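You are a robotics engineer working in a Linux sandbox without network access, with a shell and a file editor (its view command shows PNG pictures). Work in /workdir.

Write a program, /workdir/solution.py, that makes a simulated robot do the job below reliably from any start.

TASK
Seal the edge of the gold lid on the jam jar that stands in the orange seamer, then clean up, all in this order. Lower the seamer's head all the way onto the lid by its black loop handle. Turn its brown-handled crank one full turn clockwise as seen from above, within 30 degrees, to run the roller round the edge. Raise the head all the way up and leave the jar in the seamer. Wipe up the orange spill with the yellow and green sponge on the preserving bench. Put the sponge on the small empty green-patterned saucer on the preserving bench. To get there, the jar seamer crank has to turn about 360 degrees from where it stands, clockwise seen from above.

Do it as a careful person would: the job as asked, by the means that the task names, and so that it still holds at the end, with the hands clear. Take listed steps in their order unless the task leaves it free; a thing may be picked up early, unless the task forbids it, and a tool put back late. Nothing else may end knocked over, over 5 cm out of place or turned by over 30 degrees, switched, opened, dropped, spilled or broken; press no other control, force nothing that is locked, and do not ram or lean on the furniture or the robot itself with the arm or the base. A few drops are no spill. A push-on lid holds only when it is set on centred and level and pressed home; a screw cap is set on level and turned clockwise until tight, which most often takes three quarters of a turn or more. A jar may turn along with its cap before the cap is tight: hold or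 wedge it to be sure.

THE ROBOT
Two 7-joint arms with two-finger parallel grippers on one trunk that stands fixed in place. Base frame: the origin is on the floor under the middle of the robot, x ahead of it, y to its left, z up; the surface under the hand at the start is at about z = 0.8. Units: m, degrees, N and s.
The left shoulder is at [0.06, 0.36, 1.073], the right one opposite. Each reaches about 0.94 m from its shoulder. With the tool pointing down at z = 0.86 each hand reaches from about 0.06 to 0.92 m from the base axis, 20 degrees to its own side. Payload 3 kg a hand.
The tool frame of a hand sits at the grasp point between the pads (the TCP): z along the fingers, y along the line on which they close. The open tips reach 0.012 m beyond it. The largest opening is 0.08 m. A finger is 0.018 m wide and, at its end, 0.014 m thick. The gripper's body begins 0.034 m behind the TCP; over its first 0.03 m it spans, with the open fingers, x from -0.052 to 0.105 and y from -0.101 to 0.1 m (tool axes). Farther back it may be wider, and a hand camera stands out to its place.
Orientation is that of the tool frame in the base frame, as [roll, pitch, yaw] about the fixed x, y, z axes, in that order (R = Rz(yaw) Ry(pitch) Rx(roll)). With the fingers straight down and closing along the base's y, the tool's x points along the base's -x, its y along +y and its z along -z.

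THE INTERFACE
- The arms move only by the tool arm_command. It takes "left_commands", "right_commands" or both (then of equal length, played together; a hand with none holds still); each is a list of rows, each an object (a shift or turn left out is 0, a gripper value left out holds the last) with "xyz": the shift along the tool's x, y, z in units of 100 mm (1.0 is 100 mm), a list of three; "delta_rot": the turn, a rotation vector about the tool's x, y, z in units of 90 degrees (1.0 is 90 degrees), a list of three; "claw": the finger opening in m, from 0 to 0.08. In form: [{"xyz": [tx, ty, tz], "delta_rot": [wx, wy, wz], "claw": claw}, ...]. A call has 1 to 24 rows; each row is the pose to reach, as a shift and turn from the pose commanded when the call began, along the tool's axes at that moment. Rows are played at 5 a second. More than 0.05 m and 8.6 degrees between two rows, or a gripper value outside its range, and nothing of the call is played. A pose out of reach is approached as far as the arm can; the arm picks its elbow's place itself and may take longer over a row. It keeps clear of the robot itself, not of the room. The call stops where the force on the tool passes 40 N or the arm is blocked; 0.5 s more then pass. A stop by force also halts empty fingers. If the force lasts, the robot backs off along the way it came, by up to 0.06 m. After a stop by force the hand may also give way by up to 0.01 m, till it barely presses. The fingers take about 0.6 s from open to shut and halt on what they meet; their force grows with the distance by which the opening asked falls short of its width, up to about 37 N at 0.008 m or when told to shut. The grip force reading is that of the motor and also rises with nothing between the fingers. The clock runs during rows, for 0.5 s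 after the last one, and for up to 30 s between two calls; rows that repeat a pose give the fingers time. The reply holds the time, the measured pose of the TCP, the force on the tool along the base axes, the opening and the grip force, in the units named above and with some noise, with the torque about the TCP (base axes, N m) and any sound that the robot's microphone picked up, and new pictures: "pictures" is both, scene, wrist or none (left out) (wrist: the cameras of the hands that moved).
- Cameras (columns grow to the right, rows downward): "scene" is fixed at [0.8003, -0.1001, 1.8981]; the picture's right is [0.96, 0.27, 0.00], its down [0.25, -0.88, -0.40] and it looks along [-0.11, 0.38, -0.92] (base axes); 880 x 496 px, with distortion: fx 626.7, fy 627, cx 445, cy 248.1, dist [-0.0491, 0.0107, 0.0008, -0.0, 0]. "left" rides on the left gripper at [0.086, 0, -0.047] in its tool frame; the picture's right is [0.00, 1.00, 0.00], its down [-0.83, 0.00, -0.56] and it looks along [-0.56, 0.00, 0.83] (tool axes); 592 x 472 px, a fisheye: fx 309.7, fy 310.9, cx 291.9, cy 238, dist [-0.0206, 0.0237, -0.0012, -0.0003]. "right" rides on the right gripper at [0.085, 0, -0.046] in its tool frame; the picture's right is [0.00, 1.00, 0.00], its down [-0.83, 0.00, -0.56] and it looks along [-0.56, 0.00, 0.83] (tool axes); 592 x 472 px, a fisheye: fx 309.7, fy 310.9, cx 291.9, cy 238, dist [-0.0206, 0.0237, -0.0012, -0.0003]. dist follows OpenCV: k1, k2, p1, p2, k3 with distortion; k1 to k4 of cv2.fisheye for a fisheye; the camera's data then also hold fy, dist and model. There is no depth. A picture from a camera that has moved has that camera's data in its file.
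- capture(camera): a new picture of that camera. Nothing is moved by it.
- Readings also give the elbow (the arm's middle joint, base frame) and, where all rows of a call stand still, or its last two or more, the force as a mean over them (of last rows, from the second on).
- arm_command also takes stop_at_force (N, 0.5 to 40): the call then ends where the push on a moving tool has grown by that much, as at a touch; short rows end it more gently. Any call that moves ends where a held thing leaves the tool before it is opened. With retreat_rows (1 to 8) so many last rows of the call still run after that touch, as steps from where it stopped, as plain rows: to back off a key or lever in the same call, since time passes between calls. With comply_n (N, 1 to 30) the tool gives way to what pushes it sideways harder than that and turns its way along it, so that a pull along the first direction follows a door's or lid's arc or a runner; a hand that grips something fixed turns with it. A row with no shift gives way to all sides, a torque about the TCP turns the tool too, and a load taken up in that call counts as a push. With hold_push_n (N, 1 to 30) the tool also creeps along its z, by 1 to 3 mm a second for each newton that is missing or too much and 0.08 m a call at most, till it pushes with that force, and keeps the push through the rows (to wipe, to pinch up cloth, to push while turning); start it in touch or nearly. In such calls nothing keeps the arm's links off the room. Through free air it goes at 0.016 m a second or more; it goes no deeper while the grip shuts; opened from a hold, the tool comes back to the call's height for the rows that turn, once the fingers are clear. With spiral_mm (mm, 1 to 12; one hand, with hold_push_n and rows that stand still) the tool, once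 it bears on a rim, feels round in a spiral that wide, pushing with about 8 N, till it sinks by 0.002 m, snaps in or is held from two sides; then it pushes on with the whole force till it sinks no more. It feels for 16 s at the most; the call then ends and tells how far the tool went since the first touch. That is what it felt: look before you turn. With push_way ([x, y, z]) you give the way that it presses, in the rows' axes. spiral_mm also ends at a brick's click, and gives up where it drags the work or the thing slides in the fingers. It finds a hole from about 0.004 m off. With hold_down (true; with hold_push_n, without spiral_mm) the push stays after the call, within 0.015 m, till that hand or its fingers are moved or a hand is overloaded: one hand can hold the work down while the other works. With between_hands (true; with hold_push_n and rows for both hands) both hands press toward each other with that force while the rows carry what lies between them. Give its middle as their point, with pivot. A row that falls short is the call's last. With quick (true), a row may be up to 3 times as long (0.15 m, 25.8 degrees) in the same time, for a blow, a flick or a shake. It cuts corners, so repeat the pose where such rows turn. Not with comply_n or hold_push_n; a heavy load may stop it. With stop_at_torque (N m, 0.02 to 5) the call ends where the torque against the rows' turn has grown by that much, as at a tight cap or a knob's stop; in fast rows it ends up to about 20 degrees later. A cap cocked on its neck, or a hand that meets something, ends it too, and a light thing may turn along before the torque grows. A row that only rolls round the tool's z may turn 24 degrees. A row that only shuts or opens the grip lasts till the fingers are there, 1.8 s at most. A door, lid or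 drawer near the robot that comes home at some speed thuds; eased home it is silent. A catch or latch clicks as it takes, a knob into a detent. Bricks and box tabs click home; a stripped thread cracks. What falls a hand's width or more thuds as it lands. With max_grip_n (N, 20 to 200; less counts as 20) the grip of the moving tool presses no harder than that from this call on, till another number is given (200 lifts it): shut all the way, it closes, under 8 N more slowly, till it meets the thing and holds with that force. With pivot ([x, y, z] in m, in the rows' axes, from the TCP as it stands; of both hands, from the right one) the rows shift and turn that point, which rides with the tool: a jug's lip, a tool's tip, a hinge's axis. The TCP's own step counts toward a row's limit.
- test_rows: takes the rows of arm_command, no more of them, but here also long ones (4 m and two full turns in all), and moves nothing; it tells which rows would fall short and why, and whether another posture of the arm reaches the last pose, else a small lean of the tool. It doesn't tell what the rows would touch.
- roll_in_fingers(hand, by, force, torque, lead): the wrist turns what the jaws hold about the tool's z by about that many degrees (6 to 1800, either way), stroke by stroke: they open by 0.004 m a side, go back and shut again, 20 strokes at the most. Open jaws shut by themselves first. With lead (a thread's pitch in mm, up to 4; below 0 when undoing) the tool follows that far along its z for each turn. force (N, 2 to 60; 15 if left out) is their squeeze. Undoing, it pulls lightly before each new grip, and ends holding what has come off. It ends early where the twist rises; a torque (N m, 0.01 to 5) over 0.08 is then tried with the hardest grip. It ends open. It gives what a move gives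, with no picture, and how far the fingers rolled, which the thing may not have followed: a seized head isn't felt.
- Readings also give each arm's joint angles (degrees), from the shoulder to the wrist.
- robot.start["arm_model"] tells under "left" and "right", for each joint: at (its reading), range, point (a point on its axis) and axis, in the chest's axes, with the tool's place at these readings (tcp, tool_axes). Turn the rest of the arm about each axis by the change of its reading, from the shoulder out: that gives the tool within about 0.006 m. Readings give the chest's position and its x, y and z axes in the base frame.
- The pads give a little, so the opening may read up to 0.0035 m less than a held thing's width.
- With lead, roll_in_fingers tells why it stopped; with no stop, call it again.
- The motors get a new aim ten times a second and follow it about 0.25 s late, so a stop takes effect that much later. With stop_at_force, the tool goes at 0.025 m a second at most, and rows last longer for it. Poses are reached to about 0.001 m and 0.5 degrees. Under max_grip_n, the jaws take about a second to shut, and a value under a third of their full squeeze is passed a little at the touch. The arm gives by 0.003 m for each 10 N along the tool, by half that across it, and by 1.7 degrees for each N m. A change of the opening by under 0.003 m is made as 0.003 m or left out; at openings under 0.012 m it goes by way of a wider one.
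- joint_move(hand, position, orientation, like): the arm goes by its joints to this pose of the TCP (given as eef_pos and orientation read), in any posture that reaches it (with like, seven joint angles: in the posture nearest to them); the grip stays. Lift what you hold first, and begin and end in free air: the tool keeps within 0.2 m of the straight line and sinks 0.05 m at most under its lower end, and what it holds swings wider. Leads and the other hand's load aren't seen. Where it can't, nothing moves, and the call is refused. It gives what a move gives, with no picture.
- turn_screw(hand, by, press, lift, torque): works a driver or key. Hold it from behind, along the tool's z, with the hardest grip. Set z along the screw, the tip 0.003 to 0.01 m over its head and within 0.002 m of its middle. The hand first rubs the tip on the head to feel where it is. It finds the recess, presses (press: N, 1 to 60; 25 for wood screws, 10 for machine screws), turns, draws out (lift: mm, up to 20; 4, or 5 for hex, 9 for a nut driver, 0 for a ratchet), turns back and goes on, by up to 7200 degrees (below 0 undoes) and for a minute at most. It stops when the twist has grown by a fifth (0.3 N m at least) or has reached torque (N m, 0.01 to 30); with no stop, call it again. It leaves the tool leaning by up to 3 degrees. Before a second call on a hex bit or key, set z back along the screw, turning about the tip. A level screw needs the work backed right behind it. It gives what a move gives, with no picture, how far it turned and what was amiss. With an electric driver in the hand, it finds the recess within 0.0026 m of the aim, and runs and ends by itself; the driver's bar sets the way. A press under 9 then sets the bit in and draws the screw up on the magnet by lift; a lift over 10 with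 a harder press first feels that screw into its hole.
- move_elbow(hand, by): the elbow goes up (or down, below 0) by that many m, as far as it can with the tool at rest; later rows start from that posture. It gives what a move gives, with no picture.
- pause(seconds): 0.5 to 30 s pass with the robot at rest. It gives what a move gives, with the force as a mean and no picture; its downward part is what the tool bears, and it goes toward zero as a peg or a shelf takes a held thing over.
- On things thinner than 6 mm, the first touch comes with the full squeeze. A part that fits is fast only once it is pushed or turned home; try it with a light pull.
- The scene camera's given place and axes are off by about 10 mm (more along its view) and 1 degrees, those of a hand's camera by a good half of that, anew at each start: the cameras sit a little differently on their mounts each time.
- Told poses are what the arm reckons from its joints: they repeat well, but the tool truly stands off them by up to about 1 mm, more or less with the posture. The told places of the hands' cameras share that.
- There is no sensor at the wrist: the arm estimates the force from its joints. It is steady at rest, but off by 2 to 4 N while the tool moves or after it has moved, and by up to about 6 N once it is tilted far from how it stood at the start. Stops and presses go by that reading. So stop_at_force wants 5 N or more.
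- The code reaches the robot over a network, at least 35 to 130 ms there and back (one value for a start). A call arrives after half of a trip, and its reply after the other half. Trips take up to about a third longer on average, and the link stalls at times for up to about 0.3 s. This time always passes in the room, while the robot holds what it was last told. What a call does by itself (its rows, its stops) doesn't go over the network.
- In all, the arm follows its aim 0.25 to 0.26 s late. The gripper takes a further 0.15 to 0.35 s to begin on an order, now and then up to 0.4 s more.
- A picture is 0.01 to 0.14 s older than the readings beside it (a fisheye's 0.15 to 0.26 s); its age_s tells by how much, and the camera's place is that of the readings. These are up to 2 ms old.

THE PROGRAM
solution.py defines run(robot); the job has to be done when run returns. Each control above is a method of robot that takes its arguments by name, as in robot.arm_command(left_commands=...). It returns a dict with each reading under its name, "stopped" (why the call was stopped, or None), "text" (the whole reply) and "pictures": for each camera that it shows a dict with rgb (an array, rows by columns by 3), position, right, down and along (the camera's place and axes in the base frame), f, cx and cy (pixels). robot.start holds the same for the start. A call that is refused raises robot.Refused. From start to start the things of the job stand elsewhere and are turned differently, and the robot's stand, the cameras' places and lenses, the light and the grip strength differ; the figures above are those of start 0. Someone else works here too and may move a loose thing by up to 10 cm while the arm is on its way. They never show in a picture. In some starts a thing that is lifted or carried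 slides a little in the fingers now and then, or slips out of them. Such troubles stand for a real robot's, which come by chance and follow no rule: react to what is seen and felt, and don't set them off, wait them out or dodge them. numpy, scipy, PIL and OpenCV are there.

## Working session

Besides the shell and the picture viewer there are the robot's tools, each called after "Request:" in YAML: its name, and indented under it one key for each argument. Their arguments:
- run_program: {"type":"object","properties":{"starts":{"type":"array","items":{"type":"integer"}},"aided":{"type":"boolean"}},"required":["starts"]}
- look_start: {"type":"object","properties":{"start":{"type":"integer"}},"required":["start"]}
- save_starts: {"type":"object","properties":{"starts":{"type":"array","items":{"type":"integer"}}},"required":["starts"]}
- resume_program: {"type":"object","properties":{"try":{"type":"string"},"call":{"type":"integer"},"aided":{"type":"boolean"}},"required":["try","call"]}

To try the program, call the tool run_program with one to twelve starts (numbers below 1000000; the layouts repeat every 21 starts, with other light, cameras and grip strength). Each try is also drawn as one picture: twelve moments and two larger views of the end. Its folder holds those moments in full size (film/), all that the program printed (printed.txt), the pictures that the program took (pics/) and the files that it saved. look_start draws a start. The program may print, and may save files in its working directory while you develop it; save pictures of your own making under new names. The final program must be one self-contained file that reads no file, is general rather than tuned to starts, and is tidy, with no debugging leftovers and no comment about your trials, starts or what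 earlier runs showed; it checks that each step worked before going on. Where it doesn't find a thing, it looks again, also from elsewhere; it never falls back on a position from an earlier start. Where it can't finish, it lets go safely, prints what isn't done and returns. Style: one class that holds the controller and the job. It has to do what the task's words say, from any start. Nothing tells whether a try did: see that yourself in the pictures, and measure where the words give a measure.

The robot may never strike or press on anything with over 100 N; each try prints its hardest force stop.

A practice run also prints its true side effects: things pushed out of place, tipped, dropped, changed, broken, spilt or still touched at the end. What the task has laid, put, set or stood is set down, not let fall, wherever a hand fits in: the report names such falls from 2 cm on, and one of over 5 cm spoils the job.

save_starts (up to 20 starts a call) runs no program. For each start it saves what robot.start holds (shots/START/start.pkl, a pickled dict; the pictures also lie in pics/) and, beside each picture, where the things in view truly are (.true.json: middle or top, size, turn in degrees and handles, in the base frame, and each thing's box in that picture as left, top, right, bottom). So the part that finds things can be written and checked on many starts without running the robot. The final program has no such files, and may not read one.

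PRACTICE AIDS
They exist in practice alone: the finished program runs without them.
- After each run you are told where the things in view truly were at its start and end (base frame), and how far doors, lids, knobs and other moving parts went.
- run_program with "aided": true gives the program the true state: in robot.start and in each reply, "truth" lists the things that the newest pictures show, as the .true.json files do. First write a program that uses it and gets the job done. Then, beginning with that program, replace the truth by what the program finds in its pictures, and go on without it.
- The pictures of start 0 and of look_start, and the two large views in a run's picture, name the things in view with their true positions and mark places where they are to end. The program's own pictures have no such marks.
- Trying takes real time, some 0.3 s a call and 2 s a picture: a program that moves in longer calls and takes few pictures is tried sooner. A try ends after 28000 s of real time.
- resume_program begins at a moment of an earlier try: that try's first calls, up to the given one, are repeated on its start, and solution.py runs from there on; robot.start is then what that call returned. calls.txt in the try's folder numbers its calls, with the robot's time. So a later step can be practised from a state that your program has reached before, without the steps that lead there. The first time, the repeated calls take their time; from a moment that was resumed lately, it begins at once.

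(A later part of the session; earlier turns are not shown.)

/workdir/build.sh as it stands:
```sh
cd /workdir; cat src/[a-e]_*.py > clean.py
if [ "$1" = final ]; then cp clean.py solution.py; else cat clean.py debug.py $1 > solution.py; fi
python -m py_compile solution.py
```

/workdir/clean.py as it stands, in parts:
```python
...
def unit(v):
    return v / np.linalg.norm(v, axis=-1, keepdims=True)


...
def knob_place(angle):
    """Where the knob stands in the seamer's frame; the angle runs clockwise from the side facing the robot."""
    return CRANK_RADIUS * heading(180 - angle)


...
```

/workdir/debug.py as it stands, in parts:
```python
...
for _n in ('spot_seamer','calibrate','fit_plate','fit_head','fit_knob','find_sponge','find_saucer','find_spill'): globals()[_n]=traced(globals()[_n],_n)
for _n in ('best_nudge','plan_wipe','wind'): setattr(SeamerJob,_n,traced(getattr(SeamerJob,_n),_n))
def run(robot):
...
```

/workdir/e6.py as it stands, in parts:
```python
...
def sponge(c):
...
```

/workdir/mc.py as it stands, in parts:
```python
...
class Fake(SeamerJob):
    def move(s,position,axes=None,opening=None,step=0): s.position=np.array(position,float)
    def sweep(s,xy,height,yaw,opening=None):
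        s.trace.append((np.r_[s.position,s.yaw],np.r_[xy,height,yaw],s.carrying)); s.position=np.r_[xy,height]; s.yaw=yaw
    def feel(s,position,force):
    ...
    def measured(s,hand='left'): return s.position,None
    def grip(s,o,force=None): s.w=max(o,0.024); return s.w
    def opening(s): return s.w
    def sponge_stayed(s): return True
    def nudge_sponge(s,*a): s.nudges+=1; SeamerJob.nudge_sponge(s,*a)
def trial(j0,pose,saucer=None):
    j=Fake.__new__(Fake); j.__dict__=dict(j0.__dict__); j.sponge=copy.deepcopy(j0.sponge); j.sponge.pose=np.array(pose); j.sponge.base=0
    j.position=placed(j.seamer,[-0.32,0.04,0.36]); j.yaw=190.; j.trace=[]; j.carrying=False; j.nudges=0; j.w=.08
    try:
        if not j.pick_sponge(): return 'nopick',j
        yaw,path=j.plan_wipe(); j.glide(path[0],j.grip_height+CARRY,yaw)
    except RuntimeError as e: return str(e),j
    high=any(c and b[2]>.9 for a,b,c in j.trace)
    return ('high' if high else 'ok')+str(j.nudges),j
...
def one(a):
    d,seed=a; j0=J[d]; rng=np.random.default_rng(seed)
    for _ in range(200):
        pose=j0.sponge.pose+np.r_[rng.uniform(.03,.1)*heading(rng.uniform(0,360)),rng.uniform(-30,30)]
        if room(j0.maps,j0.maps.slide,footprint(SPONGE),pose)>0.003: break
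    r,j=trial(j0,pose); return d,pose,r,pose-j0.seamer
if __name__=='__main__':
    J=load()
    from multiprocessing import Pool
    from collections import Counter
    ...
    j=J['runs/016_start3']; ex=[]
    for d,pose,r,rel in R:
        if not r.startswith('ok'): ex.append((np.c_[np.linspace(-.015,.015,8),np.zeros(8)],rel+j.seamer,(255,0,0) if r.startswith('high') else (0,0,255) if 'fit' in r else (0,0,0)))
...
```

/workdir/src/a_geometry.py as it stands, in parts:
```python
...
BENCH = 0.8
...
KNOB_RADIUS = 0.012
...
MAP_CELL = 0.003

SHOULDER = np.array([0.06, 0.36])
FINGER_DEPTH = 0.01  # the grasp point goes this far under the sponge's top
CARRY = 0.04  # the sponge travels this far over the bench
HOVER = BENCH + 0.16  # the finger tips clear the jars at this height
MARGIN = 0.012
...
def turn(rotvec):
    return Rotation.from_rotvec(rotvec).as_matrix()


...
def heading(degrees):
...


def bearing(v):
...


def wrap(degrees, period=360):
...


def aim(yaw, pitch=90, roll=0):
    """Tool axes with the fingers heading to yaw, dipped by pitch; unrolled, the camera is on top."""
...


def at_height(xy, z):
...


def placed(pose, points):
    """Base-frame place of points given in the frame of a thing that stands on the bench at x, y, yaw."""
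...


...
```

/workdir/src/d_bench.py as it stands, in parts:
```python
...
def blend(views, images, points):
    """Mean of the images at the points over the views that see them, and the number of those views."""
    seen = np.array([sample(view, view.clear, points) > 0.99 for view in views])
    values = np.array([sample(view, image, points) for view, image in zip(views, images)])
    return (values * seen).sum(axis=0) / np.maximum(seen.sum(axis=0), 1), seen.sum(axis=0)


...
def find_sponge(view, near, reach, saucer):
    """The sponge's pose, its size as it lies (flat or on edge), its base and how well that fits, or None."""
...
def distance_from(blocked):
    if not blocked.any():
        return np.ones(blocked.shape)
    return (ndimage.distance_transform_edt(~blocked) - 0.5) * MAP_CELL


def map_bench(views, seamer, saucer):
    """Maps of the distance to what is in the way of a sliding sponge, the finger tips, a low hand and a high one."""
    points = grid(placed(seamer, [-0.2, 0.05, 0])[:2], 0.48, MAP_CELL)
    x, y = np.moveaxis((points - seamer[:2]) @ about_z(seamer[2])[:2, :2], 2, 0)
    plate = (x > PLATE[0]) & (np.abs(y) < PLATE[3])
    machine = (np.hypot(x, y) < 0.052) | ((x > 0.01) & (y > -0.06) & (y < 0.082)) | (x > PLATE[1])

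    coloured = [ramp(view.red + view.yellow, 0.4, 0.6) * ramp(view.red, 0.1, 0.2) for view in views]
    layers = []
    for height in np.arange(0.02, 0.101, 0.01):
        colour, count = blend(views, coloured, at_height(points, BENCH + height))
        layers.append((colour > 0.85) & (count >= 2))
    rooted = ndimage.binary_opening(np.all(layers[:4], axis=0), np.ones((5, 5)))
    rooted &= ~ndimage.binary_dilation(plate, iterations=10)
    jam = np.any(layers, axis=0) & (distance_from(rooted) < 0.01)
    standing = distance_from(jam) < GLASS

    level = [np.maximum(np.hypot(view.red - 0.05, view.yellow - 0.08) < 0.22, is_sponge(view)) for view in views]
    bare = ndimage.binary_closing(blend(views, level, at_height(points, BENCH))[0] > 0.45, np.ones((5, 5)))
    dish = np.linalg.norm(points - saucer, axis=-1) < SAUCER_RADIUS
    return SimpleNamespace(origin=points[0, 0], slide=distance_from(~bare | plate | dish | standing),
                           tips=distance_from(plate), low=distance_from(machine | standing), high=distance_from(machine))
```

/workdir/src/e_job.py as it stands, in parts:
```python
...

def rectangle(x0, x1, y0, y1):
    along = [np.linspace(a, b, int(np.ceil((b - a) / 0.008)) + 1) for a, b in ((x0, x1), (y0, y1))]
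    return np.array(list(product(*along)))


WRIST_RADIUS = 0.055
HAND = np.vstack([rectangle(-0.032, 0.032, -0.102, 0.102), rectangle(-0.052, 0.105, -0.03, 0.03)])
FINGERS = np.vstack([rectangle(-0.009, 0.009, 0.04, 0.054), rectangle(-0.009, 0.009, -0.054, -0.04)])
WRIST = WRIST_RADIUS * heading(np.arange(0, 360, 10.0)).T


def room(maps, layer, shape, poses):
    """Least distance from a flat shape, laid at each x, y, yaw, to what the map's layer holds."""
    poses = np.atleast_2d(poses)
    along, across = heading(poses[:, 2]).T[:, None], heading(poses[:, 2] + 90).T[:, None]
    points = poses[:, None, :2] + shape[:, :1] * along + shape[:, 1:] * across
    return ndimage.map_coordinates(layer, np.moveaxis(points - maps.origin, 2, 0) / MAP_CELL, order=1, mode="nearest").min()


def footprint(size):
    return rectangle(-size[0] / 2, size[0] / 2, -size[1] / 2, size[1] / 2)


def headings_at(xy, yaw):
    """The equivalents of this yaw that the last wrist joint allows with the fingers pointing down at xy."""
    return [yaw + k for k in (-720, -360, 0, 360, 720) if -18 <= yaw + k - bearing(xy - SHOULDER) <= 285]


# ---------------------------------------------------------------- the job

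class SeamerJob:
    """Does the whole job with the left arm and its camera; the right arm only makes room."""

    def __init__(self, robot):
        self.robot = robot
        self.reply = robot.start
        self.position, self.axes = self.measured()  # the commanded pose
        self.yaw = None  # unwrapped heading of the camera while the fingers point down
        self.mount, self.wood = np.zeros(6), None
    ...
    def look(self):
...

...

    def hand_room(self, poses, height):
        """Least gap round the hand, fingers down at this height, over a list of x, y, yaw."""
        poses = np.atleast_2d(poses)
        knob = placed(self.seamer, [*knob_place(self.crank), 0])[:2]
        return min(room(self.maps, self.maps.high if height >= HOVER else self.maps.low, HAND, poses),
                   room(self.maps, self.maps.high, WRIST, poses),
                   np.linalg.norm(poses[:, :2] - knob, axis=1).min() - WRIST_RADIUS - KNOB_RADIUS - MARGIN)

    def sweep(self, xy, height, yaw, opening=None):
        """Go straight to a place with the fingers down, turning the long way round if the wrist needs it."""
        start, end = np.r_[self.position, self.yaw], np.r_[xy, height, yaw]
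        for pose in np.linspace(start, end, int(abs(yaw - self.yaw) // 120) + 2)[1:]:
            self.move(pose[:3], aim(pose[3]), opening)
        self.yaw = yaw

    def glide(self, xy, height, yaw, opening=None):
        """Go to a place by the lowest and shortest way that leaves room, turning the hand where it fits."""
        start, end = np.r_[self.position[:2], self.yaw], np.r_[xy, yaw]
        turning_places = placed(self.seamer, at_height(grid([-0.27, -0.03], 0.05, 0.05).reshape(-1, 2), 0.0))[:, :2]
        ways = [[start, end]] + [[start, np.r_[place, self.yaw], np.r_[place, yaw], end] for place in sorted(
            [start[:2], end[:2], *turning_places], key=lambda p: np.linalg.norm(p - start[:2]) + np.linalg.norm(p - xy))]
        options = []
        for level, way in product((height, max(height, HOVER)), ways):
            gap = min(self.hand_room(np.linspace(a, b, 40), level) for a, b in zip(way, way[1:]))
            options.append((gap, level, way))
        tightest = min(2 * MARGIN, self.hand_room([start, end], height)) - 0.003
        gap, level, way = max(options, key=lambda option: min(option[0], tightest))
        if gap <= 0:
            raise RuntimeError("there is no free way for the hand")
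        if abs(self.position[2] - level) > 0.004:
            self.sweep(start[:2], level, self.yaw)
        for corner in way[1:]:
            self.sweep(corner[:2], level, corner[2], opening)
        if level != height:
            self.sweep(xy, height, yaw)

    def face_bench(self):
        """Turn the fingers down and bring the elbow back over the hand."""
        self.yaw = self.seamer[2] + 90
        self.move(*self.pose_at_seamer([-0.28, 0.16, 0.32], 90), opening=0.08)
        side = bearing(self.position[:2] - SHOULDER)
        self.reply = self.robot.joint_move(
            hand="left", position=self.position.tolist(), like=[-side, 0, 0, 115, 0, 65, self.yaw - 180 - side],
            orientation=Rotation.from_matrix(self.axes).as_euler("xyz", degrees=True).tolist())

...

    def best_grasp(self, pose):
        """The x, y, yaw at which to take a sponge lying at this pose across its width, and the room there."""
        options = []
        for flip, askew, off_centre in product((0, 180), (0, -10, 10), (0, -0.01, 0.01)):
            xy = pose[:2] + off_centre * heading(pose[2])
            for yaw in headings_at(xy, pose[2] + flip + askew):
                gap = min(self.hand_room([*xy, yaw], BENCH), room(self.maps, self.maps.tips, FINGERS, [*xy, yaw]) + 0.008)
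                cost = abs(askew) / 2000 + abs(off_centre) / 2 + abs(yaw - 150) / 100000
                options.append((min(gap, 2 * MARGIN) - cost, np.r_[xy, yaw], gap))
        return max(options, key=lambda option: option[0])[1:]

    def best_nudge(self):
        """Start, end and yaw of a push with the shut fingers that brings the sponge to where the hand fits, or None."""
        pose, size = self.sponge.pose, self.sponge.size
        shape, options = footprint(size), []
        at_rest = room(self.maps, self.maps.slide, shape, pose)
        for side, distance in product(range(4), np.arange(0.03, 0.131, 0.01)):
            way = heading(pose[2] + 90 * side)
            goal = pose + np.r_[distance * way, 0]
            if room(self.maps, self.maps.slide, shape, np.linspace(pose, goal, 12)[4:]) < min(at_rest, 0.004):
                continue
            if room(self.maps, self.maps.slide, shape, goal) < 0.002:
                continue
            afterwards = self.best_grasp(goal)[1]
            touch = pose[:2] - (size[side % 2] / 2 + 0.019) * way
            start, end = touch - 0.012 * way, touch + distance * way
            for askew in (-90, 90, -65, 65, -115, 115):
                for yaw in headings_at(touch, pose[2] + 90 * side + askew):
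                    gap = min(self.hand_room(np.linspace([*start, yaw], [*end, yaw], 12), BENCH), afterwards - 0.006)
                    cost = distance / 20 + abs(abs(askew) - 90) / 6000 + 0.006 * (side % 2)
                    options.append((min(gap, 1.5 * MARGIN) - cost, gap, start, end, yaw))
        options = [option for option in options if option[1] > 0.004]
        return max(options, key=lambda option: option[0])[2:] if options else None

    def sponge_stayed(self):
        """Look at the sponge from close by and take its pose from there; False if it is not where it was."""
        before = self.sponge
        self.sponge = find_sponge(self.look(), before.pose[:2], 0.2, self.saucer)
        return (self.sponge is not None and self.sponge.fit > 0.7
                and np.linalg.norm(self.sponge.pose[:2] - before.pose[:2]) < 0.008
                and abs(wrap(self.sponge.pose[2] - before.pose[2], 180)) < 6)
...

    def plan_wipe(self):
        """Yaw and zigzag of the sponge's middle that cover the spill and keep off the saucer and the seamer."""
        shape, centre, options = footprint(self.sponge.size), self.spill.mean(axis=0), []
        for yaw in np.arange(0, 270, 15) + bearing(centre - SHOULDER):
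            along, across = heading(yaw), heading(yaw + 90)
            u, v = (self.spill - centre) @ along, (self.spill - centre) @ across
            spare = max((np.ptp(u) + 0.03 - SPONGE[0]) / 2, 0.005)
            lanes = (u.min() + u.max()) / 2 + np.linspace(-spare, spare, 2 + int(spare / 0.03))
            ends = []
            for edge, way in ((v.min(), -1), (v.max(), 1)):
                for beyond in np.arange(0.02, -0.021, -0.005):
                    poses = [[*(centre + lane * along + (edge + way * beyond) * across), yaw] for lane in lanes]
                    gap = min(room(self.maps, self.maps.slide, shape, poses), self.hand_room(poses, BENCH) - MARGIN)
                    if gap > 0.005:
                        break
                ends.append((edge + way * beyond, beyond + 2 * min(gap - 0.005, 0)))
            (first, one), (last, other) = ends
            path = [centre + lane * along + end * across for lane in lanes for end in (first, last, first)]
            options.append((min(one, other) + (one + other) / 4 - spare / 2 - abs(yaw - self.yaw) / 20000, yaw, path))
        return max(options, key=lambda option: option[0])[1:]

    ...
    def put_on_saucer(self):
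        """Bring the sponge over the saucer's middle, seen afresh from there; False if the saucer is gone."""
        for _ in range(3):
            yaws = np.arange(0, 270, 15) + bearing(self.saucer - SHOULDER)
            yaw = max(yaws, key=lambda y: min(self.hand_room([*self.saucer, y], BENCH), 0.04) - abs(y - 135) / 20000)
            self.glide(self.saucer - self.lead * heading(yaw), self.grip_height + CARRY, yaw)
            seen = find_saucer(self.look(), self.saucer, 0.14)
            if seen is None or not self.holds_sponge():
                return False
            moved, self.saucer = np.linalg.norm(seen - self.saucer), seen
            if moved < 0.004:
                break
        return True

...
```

```bash
cd /workdir && python - <<'EOF'
p='src/d_bench.py'
s=open(p).read()
s=s.replace('''    if not blocked.any():
        return np.ones(blocked.shape)
    return (ndimage.distance_transform_edt(~blocked) - 0.5) * MAP_CELL
''','''    """Distance of each cell of a map from the blocked ones, below 0 within them."""
    if not blocked.any():
        return np.ones(blocked.shape)
    outside, inside = (ndimage.distance_transform_edt(mask) - 0.5 for mask in (~blocked, blocked))
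    return np.where(blocked, -inside, outside) * MAP_CELL
''')
s=s.replace('''        colour, count = blend(views, coloured, at_height(points, BENCH + height))
        layers.append((colour > 0.85) & (count >= 2))
''','''        layers.append(blend(views, coloured, at_height(points, BENCH + height)) > 0.85)
''')
s=s.replace('''    """Mean of the images at the points over the views that see them, and the number of those views."""''','''    """Mean of the images at the points over the views that see them, 0 where none does."""''')
s=s.replace("np.maximum(seen.sum(axis=0), 1), seen.sum(axis=0)","np.maximum(seen.sum(axis=0), 1)")
s=s.replace("blend(views, level, at_height(points, BENCH))[0] > 0.45","blend(views, level, at_height(points, BENCH)) > 0.45")
open(p,'w').write(s)

p='src/e_job.py'
s=open(p).read()
old=s[s.index("def rectangle("):s.index("# ---------------------------------------------------------------- the job")]
new='''def rectangle(x0, x1, y0, y1):
    corners = np.array([[x0, y0], [x1, y0], [x1, y1], [x0, y1], [x0, y0]])
    return np.vstack([np.linspace(a, b, int(np.linalg.norm(b - a) / 0.01) + 2) for a, b in zip(corners, corners[1:])])


def footprint(size):
    return rectangle(-size[0] / 2, size[0] / 2, -size[1] / 2, size[1] / 2)


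# Outlines seen from above with the fingers pointing down, x toward the camera.
HAND = np.vstack([rectangle(-0.032, 0.032, -0.102, 0.102), rectangle(-0.052, 0.105, -0.03, 0.03)])
FINGERS = np.vstack([rectangle(-0.009, 0.009, 0.04, 0.054), rectangle(-0.009, 0.009, -0.054, -0.04)])
MIDDLE = np.zeros((1, 2))


def room(maps, layer, outline, poses):
    """Distance from an outline, laid at each x, y, yaw, to what the map's layer holds."""
    x, y, yaw = np.moveaxis(np.asarray(poses, float), -1, 0)[..., None]
    points = x + 1j * y + (outline @ [1, 1j]) * np.exp(1j * np.radians(yaw)) - maps.origin @ [1, 1j]
    cells = np.array([points.real, points.imag]) / MAP_CELL
    return ndimage.map_coordinates(layer, cells, order=1, mode="nearest").min(axis=-1)


def cheapest_way(cost, start, end):
    """The chain of neighbouring cells from start to end with the least sum of cost."""
    total, before = np.full(cost.shape, np.inf), None
    total[end] = 0
    while not np.array_equal(total, before):
        before, total = total, np.minimum(total, ndimage.minimum_filter(total, 3, mode="nearest") + cost)
    way = [start]
    while way[-1] != end:
        around = tuple(slice(max(index - 1, 0), index + 2) for index in way[-1])
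        step = np.unravel_index(total[around].argmin(), total[around].shape)
        way.append(tuple(part.start + index for part, index in zip(around, step)))
    return way


'''
s=s.replace(old,new)

old=s[s.index("    def hand_room("):s.index("    def sweep(")]
new='''    def hand_room(self, poses, height=BENCH):
        """Gap round the hand and wrist, fingers down at this height, at each x, y, yaw; below 0 beyond the wrist's turn."""
        poses = np.asarray(poses, float)
        knob = placed(self.seamer, [*knob_place(self.crank), 0])[:2]
        wrist = np.minimum(room(self.maps, self.maps.high, MIDDLE, poses),
                           np.linalg.norm(poses[..., :2] - knob, axis=-1) - KNOB_RADIUS - MARGIN) - WRIST_RADIUS
        hand = room(self.maps, self.maps.high if height >= HOVER else self.maps.low, HAND, poses)
        twist = poses[..., 2] - bearing(np.moveaxis(poses[..., :2] - SHOULDER, -1, 0))
        return np.where((twist > WRIST_TURN[0]) & (twist < WRIST_TURN[1]), np.minimum(hand, wrist), -0.05)

'''
s=s.replace(old,new)

old=s[s.index("    def glide("):s.index("    def face_bench(")]
new='''    def route(self, start, end, height):
        """Corners of a way between two x, y, yaw that keeps the hand clear at this height, or None."""
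        def gap(a, b):
            return self.hand_room(np.linspace(a, b, 40), height).min()

        if gap(start, end) >= max(min(2 * MARGIN, *self.hand_room([start, end], height)) - 0.002, 0.001):
            return [end]
        step = np.array([0.012, 0.012, 10])
        low = np.minimum(start, end) - [0.15, 0.15, 90]
        shape = np.round((np.maximum(start, end) + [0.15, 0.15, 90] - low) / step).astype(int)
        poses = low + np.moveaxis(np.indices(shape), 0, -1) * step
        cost = 1 + 30 * np.maximum(2 - self.hand_room(poses, height) / MARGIN, 0) ** 2
        cost += 5 * (room(self.maps, self.maps.slide, MIDDLE, poses) < 0.02)
        first, last = (tuple(np.round((pose - low) / step).astype(int)) for pose in (start, end))
        way = [start] + [poses[cell] for cell in cheapest_way(cost, first, last)[1:-1]] + [end]
        corners = []
        while len(way) > 1:
            tightest = np.minimum.accumulate(np.minimum(self.hand_room(way, height), 2 * MARGIN))
            reach = max((k for k in range(1, len(way)) if gap(way[0], way[k]) >= tightest[k] - 0.001), default=1)
            if gap(way[0], way[reach]) < min(0.002, *self.hand_room([start, end], height) - 0.002):
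                return None
            way = way[reach:]
            corners.append(way[0])
        return corners

    def glide(self, xy, height, yaw, opening=None):
        """Go to a place round whatever stands in the way, or over it if there is no way round."""
        for level in (height, HOVER):
            corners = self.route(np.r_[self.position[:2], self.yaw], np.r_[xy, yaw], level)
            if corners is not None:
                self.sweep(self.position[:2], level, self.yaw)
                for corner in corners:
                    self.sweep(corner[:2], level, corner[2], opening)
                self.sweep(xy, height, yaw)
                return
        raise RuntimeError("there is no free way for the hand")

'''
s=s.replace(old,new)

old=s[s.index("    def sweep("):s.index("    def route(")]
new='''    def sweep(self, xy, height, yaw, opening=None):
        """Go straight to a place with the fingers down, turning the long way round if the wrist needs it."""
        start, end = np.r_[self.position, self.yaw], np.r_[xy, height, yaw]
        if opening is not None or not np.allclose(start, end, atol=0.001):
            for pose in np.linspace(start, end, int(abs(yaw - self.yaw) // 120) + 2)[1:]:
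                self.move(pose[:3], aim(pose[3]), opening)
        self.yaw = yaw

'''
s=s.replace(old,new)

old=s[s.index("    def best_grasp("):s.index("    def plan_wipe(")]
new='''    def best_grasp(self, pose):
        """The x, y, yaw at which to take a sponge lying at this pose across its width, and the room there."""
        flip, askew, off_centre = np.array(list(product(range(-360, 541, 180), (0, -10, 10), (0, -0.01, 0.01)))).T
        poses = pose + np.c_[np.outer(off_centre, heading(pose[2])), flip + askew]
        gaps = np.minimum(self.hand_room(poses), room(self.maps, self.maps.tips, FINGERS, poses) + 0.008)
        cost = np.abs(askew) / 2000 + np.abs(off_centre) / 2 + np.abs(poses[:, 2] - 150) / 100000
        best = np.argmax(np.minimum(gaps, 2 * MARGIN) - cost)
        return poses[best], gaps[best]

    def best_drag(self, gap_now):
        """Where to press on the sponge (x, y, yaw) and how to shift it so that the hand fits round it, or None."""
        pose, outline = self.sponge.pose, footprint(self.sponge.size)
        along, aside, yaw = np.array(list(product(np.linspace(-0.028, 0.028, 5), (0, -0.007, 0.007), range(-30, 300, 15)))).T
        touches = np.c_[placed(pose, np.c_[along, aside, 0 * yaw])[:, :2], yaw]
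        worth = np.minimum(self.hand_room(touches), 1.5 * MARGIN) - np.abs(along) / 10 - np.abs(aside) / 2
        touches = touches[np.argsort(np.abs(yaw - 150) / 100000 - worth)[:25]]
        slack = min(room(self.maps, self.maps.slide, outline, pose), 0.004) - 0.001
        best = (0.0, None)
        for distance, direction in product(np.arange(0.02, 0.125, 0.02), range(0, 360, 15)):
            shifts = np.linspace(0, np.r_[distance * heading(direction), 0], 8)
            if room(self.maps, self.maps.slide, outline, pose + shifts).min() < slack:
                continue
            afterwards = self.best_grasp(pose + shifts[-1])[1]
            gaps = np.minimum(self.hand_room(touches[:, None] + shifts).min(axis=1), MARGIN)
            gain = min(afterwards, 2 * MARGIN) - gap_now - distance / 20
            if gaps.max() > 0.002 and gain > 0 and gain + gaps.max() > best[0]:
                best = (gain + gaps.max(), (touches[gaps.argmax()], shifts[-1, :2]))
        return best[1]

    def sponge_stayed(self):
        """Look at the sponge from close by and take its pose from there; False if it is not where it was."""
        before = self.sponge
        self.sponge = find_sponge(self.look(), before.pose[:2], 0.2, self.saucer)
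        return (self.sponge is not None and self.sponge.fit > 0.7
                and np.linalg.norm(self.sponge.pose[:2] - before.pose[:2]) < 0.008
                and abs(wrap(self.sponge.pose[2] - before.pose[2], 180)) < 6)

    def drag_sponge(self, touch, shift):
        """Dent the sponge's top with the shut fingers and slide it along the bench."""
        self.glide(touch[:2], HOVER, touch[2], opening=0.0)
        if not self.sponge_stayed():
            return
        top = BENCH + self.sponge.base + self.sponge.size[2]
        if self.feel(at_height(touch[:2], top + 0.02), 6):
            self.feel(at_height(touch[:2], top + 0.003), 12)
            self.feel(self.position + np.r_[shift, 0], 14)
            self.sponge.pose[:2] += self.position[:2] - touch[:2]
        self.sweep(self.position[:2], HOVER, self.yaw)

    def holds_sponge(self):
        return 0.012 < self.opening() < 0.066

    def grasp_sponge(self, grasp):
        """Come down round the sponge, looking on the way whether it still lies there, shut the hand and lift it."""
        planned = self.sponge.pose
        self.glide(grasp[:2], HOVER, grasp[2], opening=0.08)
        if not self.sponge_stayed():
            return
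        xy = grasp[:2] + self.sponge.pose[:2] - planned[:2]
        height = BENCH + self.sponge.base + self.sponge.size[2] - FINGER_DEPTH
        self.sweep(xy, HOVER, self.yaw)
        if self.feel(at_height(xy, height + 0.055), 6) and self.sponge_stayed():
            self.feel(at_height(xy, height), 6)
            if self.measured()[0][2] < height + 0.004:
                self.grip(0.0, 20)
                self.carrying = self.holds_sponge()
        if self.carrying:
            self.grip_height = self.measured()[0][2] - self.sponge.base
            self.lead = (self.sponge.pose[:2] - xy) @ heading(self.yaw)
            self.sweep(xy, self.grip_height + CARRY, self.yaw)
        else:
            self.sweep(self.position[:2], HOVER, self.yaw, opening=0.08)

    def pick_sponge(self):
        """Take the sponge, first sliding it clear if the hand does not fit round it; False if it must be sought anew."""
        for _ in range(6):
            if self.sponge is None or self.carrying:
                break
            grasp, gap = self.best_grasp(self.sponge.pose)
            drag = self.best_drag(gap) if gap < MARGIN else None
            if drag:
                self.drag_sponge(*drag)
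            elif gap > 0.002:
                self.grasp_sponge(grasp)
            else:
                raise RuntimeError("the hand does not fit round the sponge")
        return self.carrying and self.holds_sponge()

'''
s=s.replace(old,new)
s=s.replace("gap = min(room(self.maps, self.maps.slide, shape, poses), self.hand_room(poses, BENCH) - MARGIN)","gap = np.minimum(room(self.maps, self.maps.slide, shape, poses), self.hand_room(poses) - MARGIN).min()")
s=s.replace("self.hand_room([*self.saucer, y], BENCH)","self.hand_room([*self.saucer, y])")
open(p,'w').write(s)

p='src/a_geometry.py'
s=open(p).read()
s=s.replace("SHOULDER = np.array([0.06, 0.36])\n","SHOULDER = np.array([0.06, 0.36])\nWRIST_RADIUS = 0.055\nWRIST_TURN = (-18, 285)  # heading of the camera from the arm's direction, with the fingers down\n")
open(p,'w').write(s)

s=open('mc.py').read()
s=s.replace("def nudge_sponge(s,*a): s.nudges+=1; SeamerJob.nudge_sponge(s,*a)","def drag_sponge(s,*a): s.nudges+=1; SeamerJob.drag_sponge(s,*a)")
s=s.replace("    high=any(","    jar=placed(j.seamer,[-.28,.15,0])[:2]; j.clear=9\n    for a,b,c in j.trace:\n        for q in np.linspace(a,b,30):\n            if q[2]<.95: j.clear=min(j.clear,np.linalg.norm(placed(q[[0,1,3]],at_height(HAND,0.))[:,:2]-jar,axis=1).min()-.044)\n    high=any(")
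s=s.replace("r,j=trial(j0,pose); return d,pose,r,pose-j0.seamer","t=time.time(); r,j=trial(j0,pose); return d,pose,r,pose-j0.seamer,getattr(j,'clear',9),time.time()-t")
s=s.replace("for d,pose,r,rel in R:","print('clear',np.sort([r[4] for r in R])[:12].round(4),'time',max(r[5] for r in R))\n    for d,pose,r,rel,_,_ in R:")
open('mc.py','w').write(s)
s=open('debug.py').read().replace("'best_nudge'","'best_drag','route'")
open('debug.py','w').write(s)
EOF
rm v/jobs.pkl; time OMP_NUM_THREADS=1 python mc.py 20
```

```text
Counter({'ok0': 227, 'ok1': 111, 'the hand does not fit round the sponge': 2})
clear [0.0036 0.0044 0.0084 0.0092 0.0094 0.0096 0.0108 0.0109 0.011  0.0119 0.0127 0.0129] time 0.42219972610473633
real	1m11.337s
user	1m18.066s
sys	0m10.610s
```

View /workdir/v/a.png

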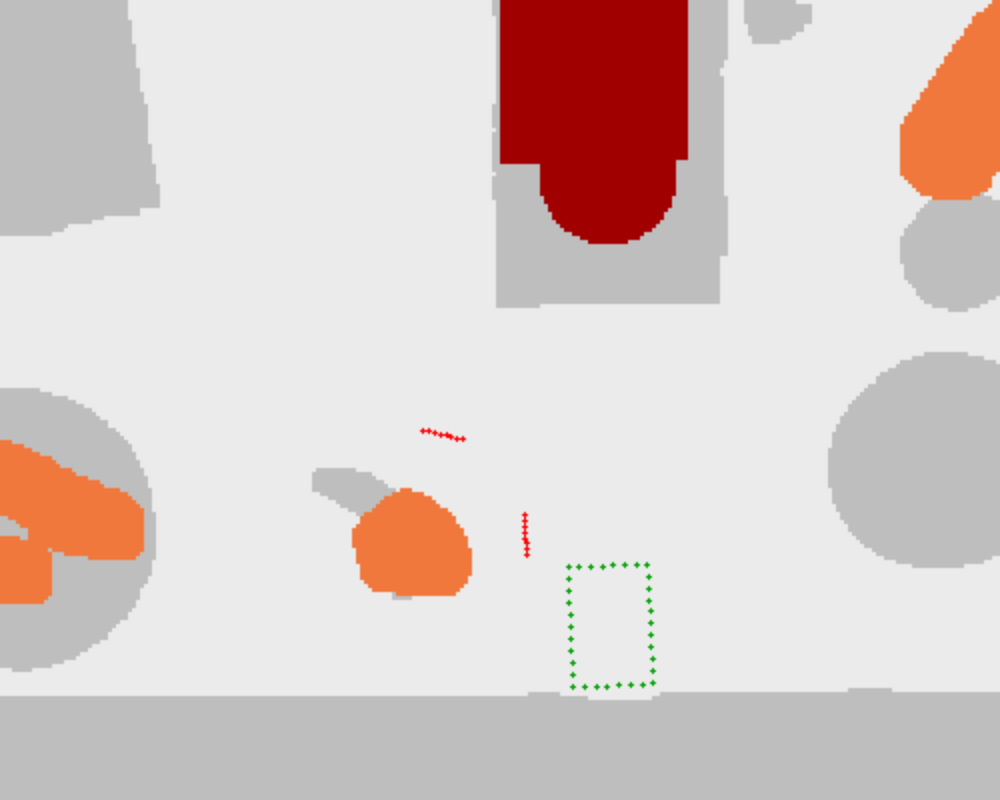

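```bash
cd /workdir && python - <<'EOF'
p='src/e_job.py'
s=open(p).read()
s=s.replace("""            gain = min(afterwards, 2 * MARGIN) - gap_now - distance / 20
""","""            onward = shifts[-1, :2] @ unit(self.soiled.mean(axis=0) - pose[:2])
            gain = min(afterwards, 2 * MARGIN) - gap_now - distance / 15 + onward / 25
""")
open(p,'w').write(s)
s=open('mc.py').read()
s=s.replace("    high=any(","    j.press=min(np.linalg.norm(placed(q[[0,1,3]],at_height(HAND,0.))[:,:2]-j.seamer[:2]-[0,.27],axis=1).min() for a,b,c in j.trace for q in np.linspace(a,b,20))\n    high=any(")
s=s.replace("getattr(j,'clear',9),time.time()-t","getattr(j,'clear',9),getattr(j,'press',9)").replace("'time',max(r[5] for r in R)","'press',np.sort([r[5] for r in R])[:20].round(3)")
s=s.replace("    from multiprocessing","    for d,j0 in J.items():\n        r,j=trial(j0,j0.sponge.pose); print(d[9:],r,round(j.clear,3),round(j.press,3),end=' | ')\n    from multiprocessing")
open('mc.py','w').write(s)
EOF
OMP_NUM_THREADS=1 python mc.py 20; sh build.sh
```

```text
start2 ok0 0.028 0.318 | start1 ok1 0.018 0.221 | start13 ok1 0.014 0.229 | start18 ok1 0.019 0.134 | start20 ok1 0.025 0.101 | start4 ok1 0.015 0.125 | start5 ok0 0.039 0.328 | start0 ok0 0.027 0.244 | start10 ok0 0.069 0.331 | start11 ok1 0.018 0.246 | start12 ok0 0.042 0.238 | start14 ok1 0.017 0.253 | start3 ok0 0.03 0.256 | start6 ok0 0.033 0.318 | start7 ok0 0.022 0.056 | start8 ok0 0.031 0.331 | start9 ok1 0.01 0.152 | Counter({'ok0': 227, 'ok1': 111, 'the hand does not fit round the sponge': 2})
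clear [0.0037 0.0044 0.0084 0.0091 0.0094 0.0096 0.0107 0.0108 0.011  0.0119 0.0126 0.0126] press [0.001 0.016 0.021 0.031 0.032 0.035 0.037 0.037 0.041 0.041 0.041 0.043 0.043 0.045 0.045 0.047 0.047 0.047 0.047 0.048]
```

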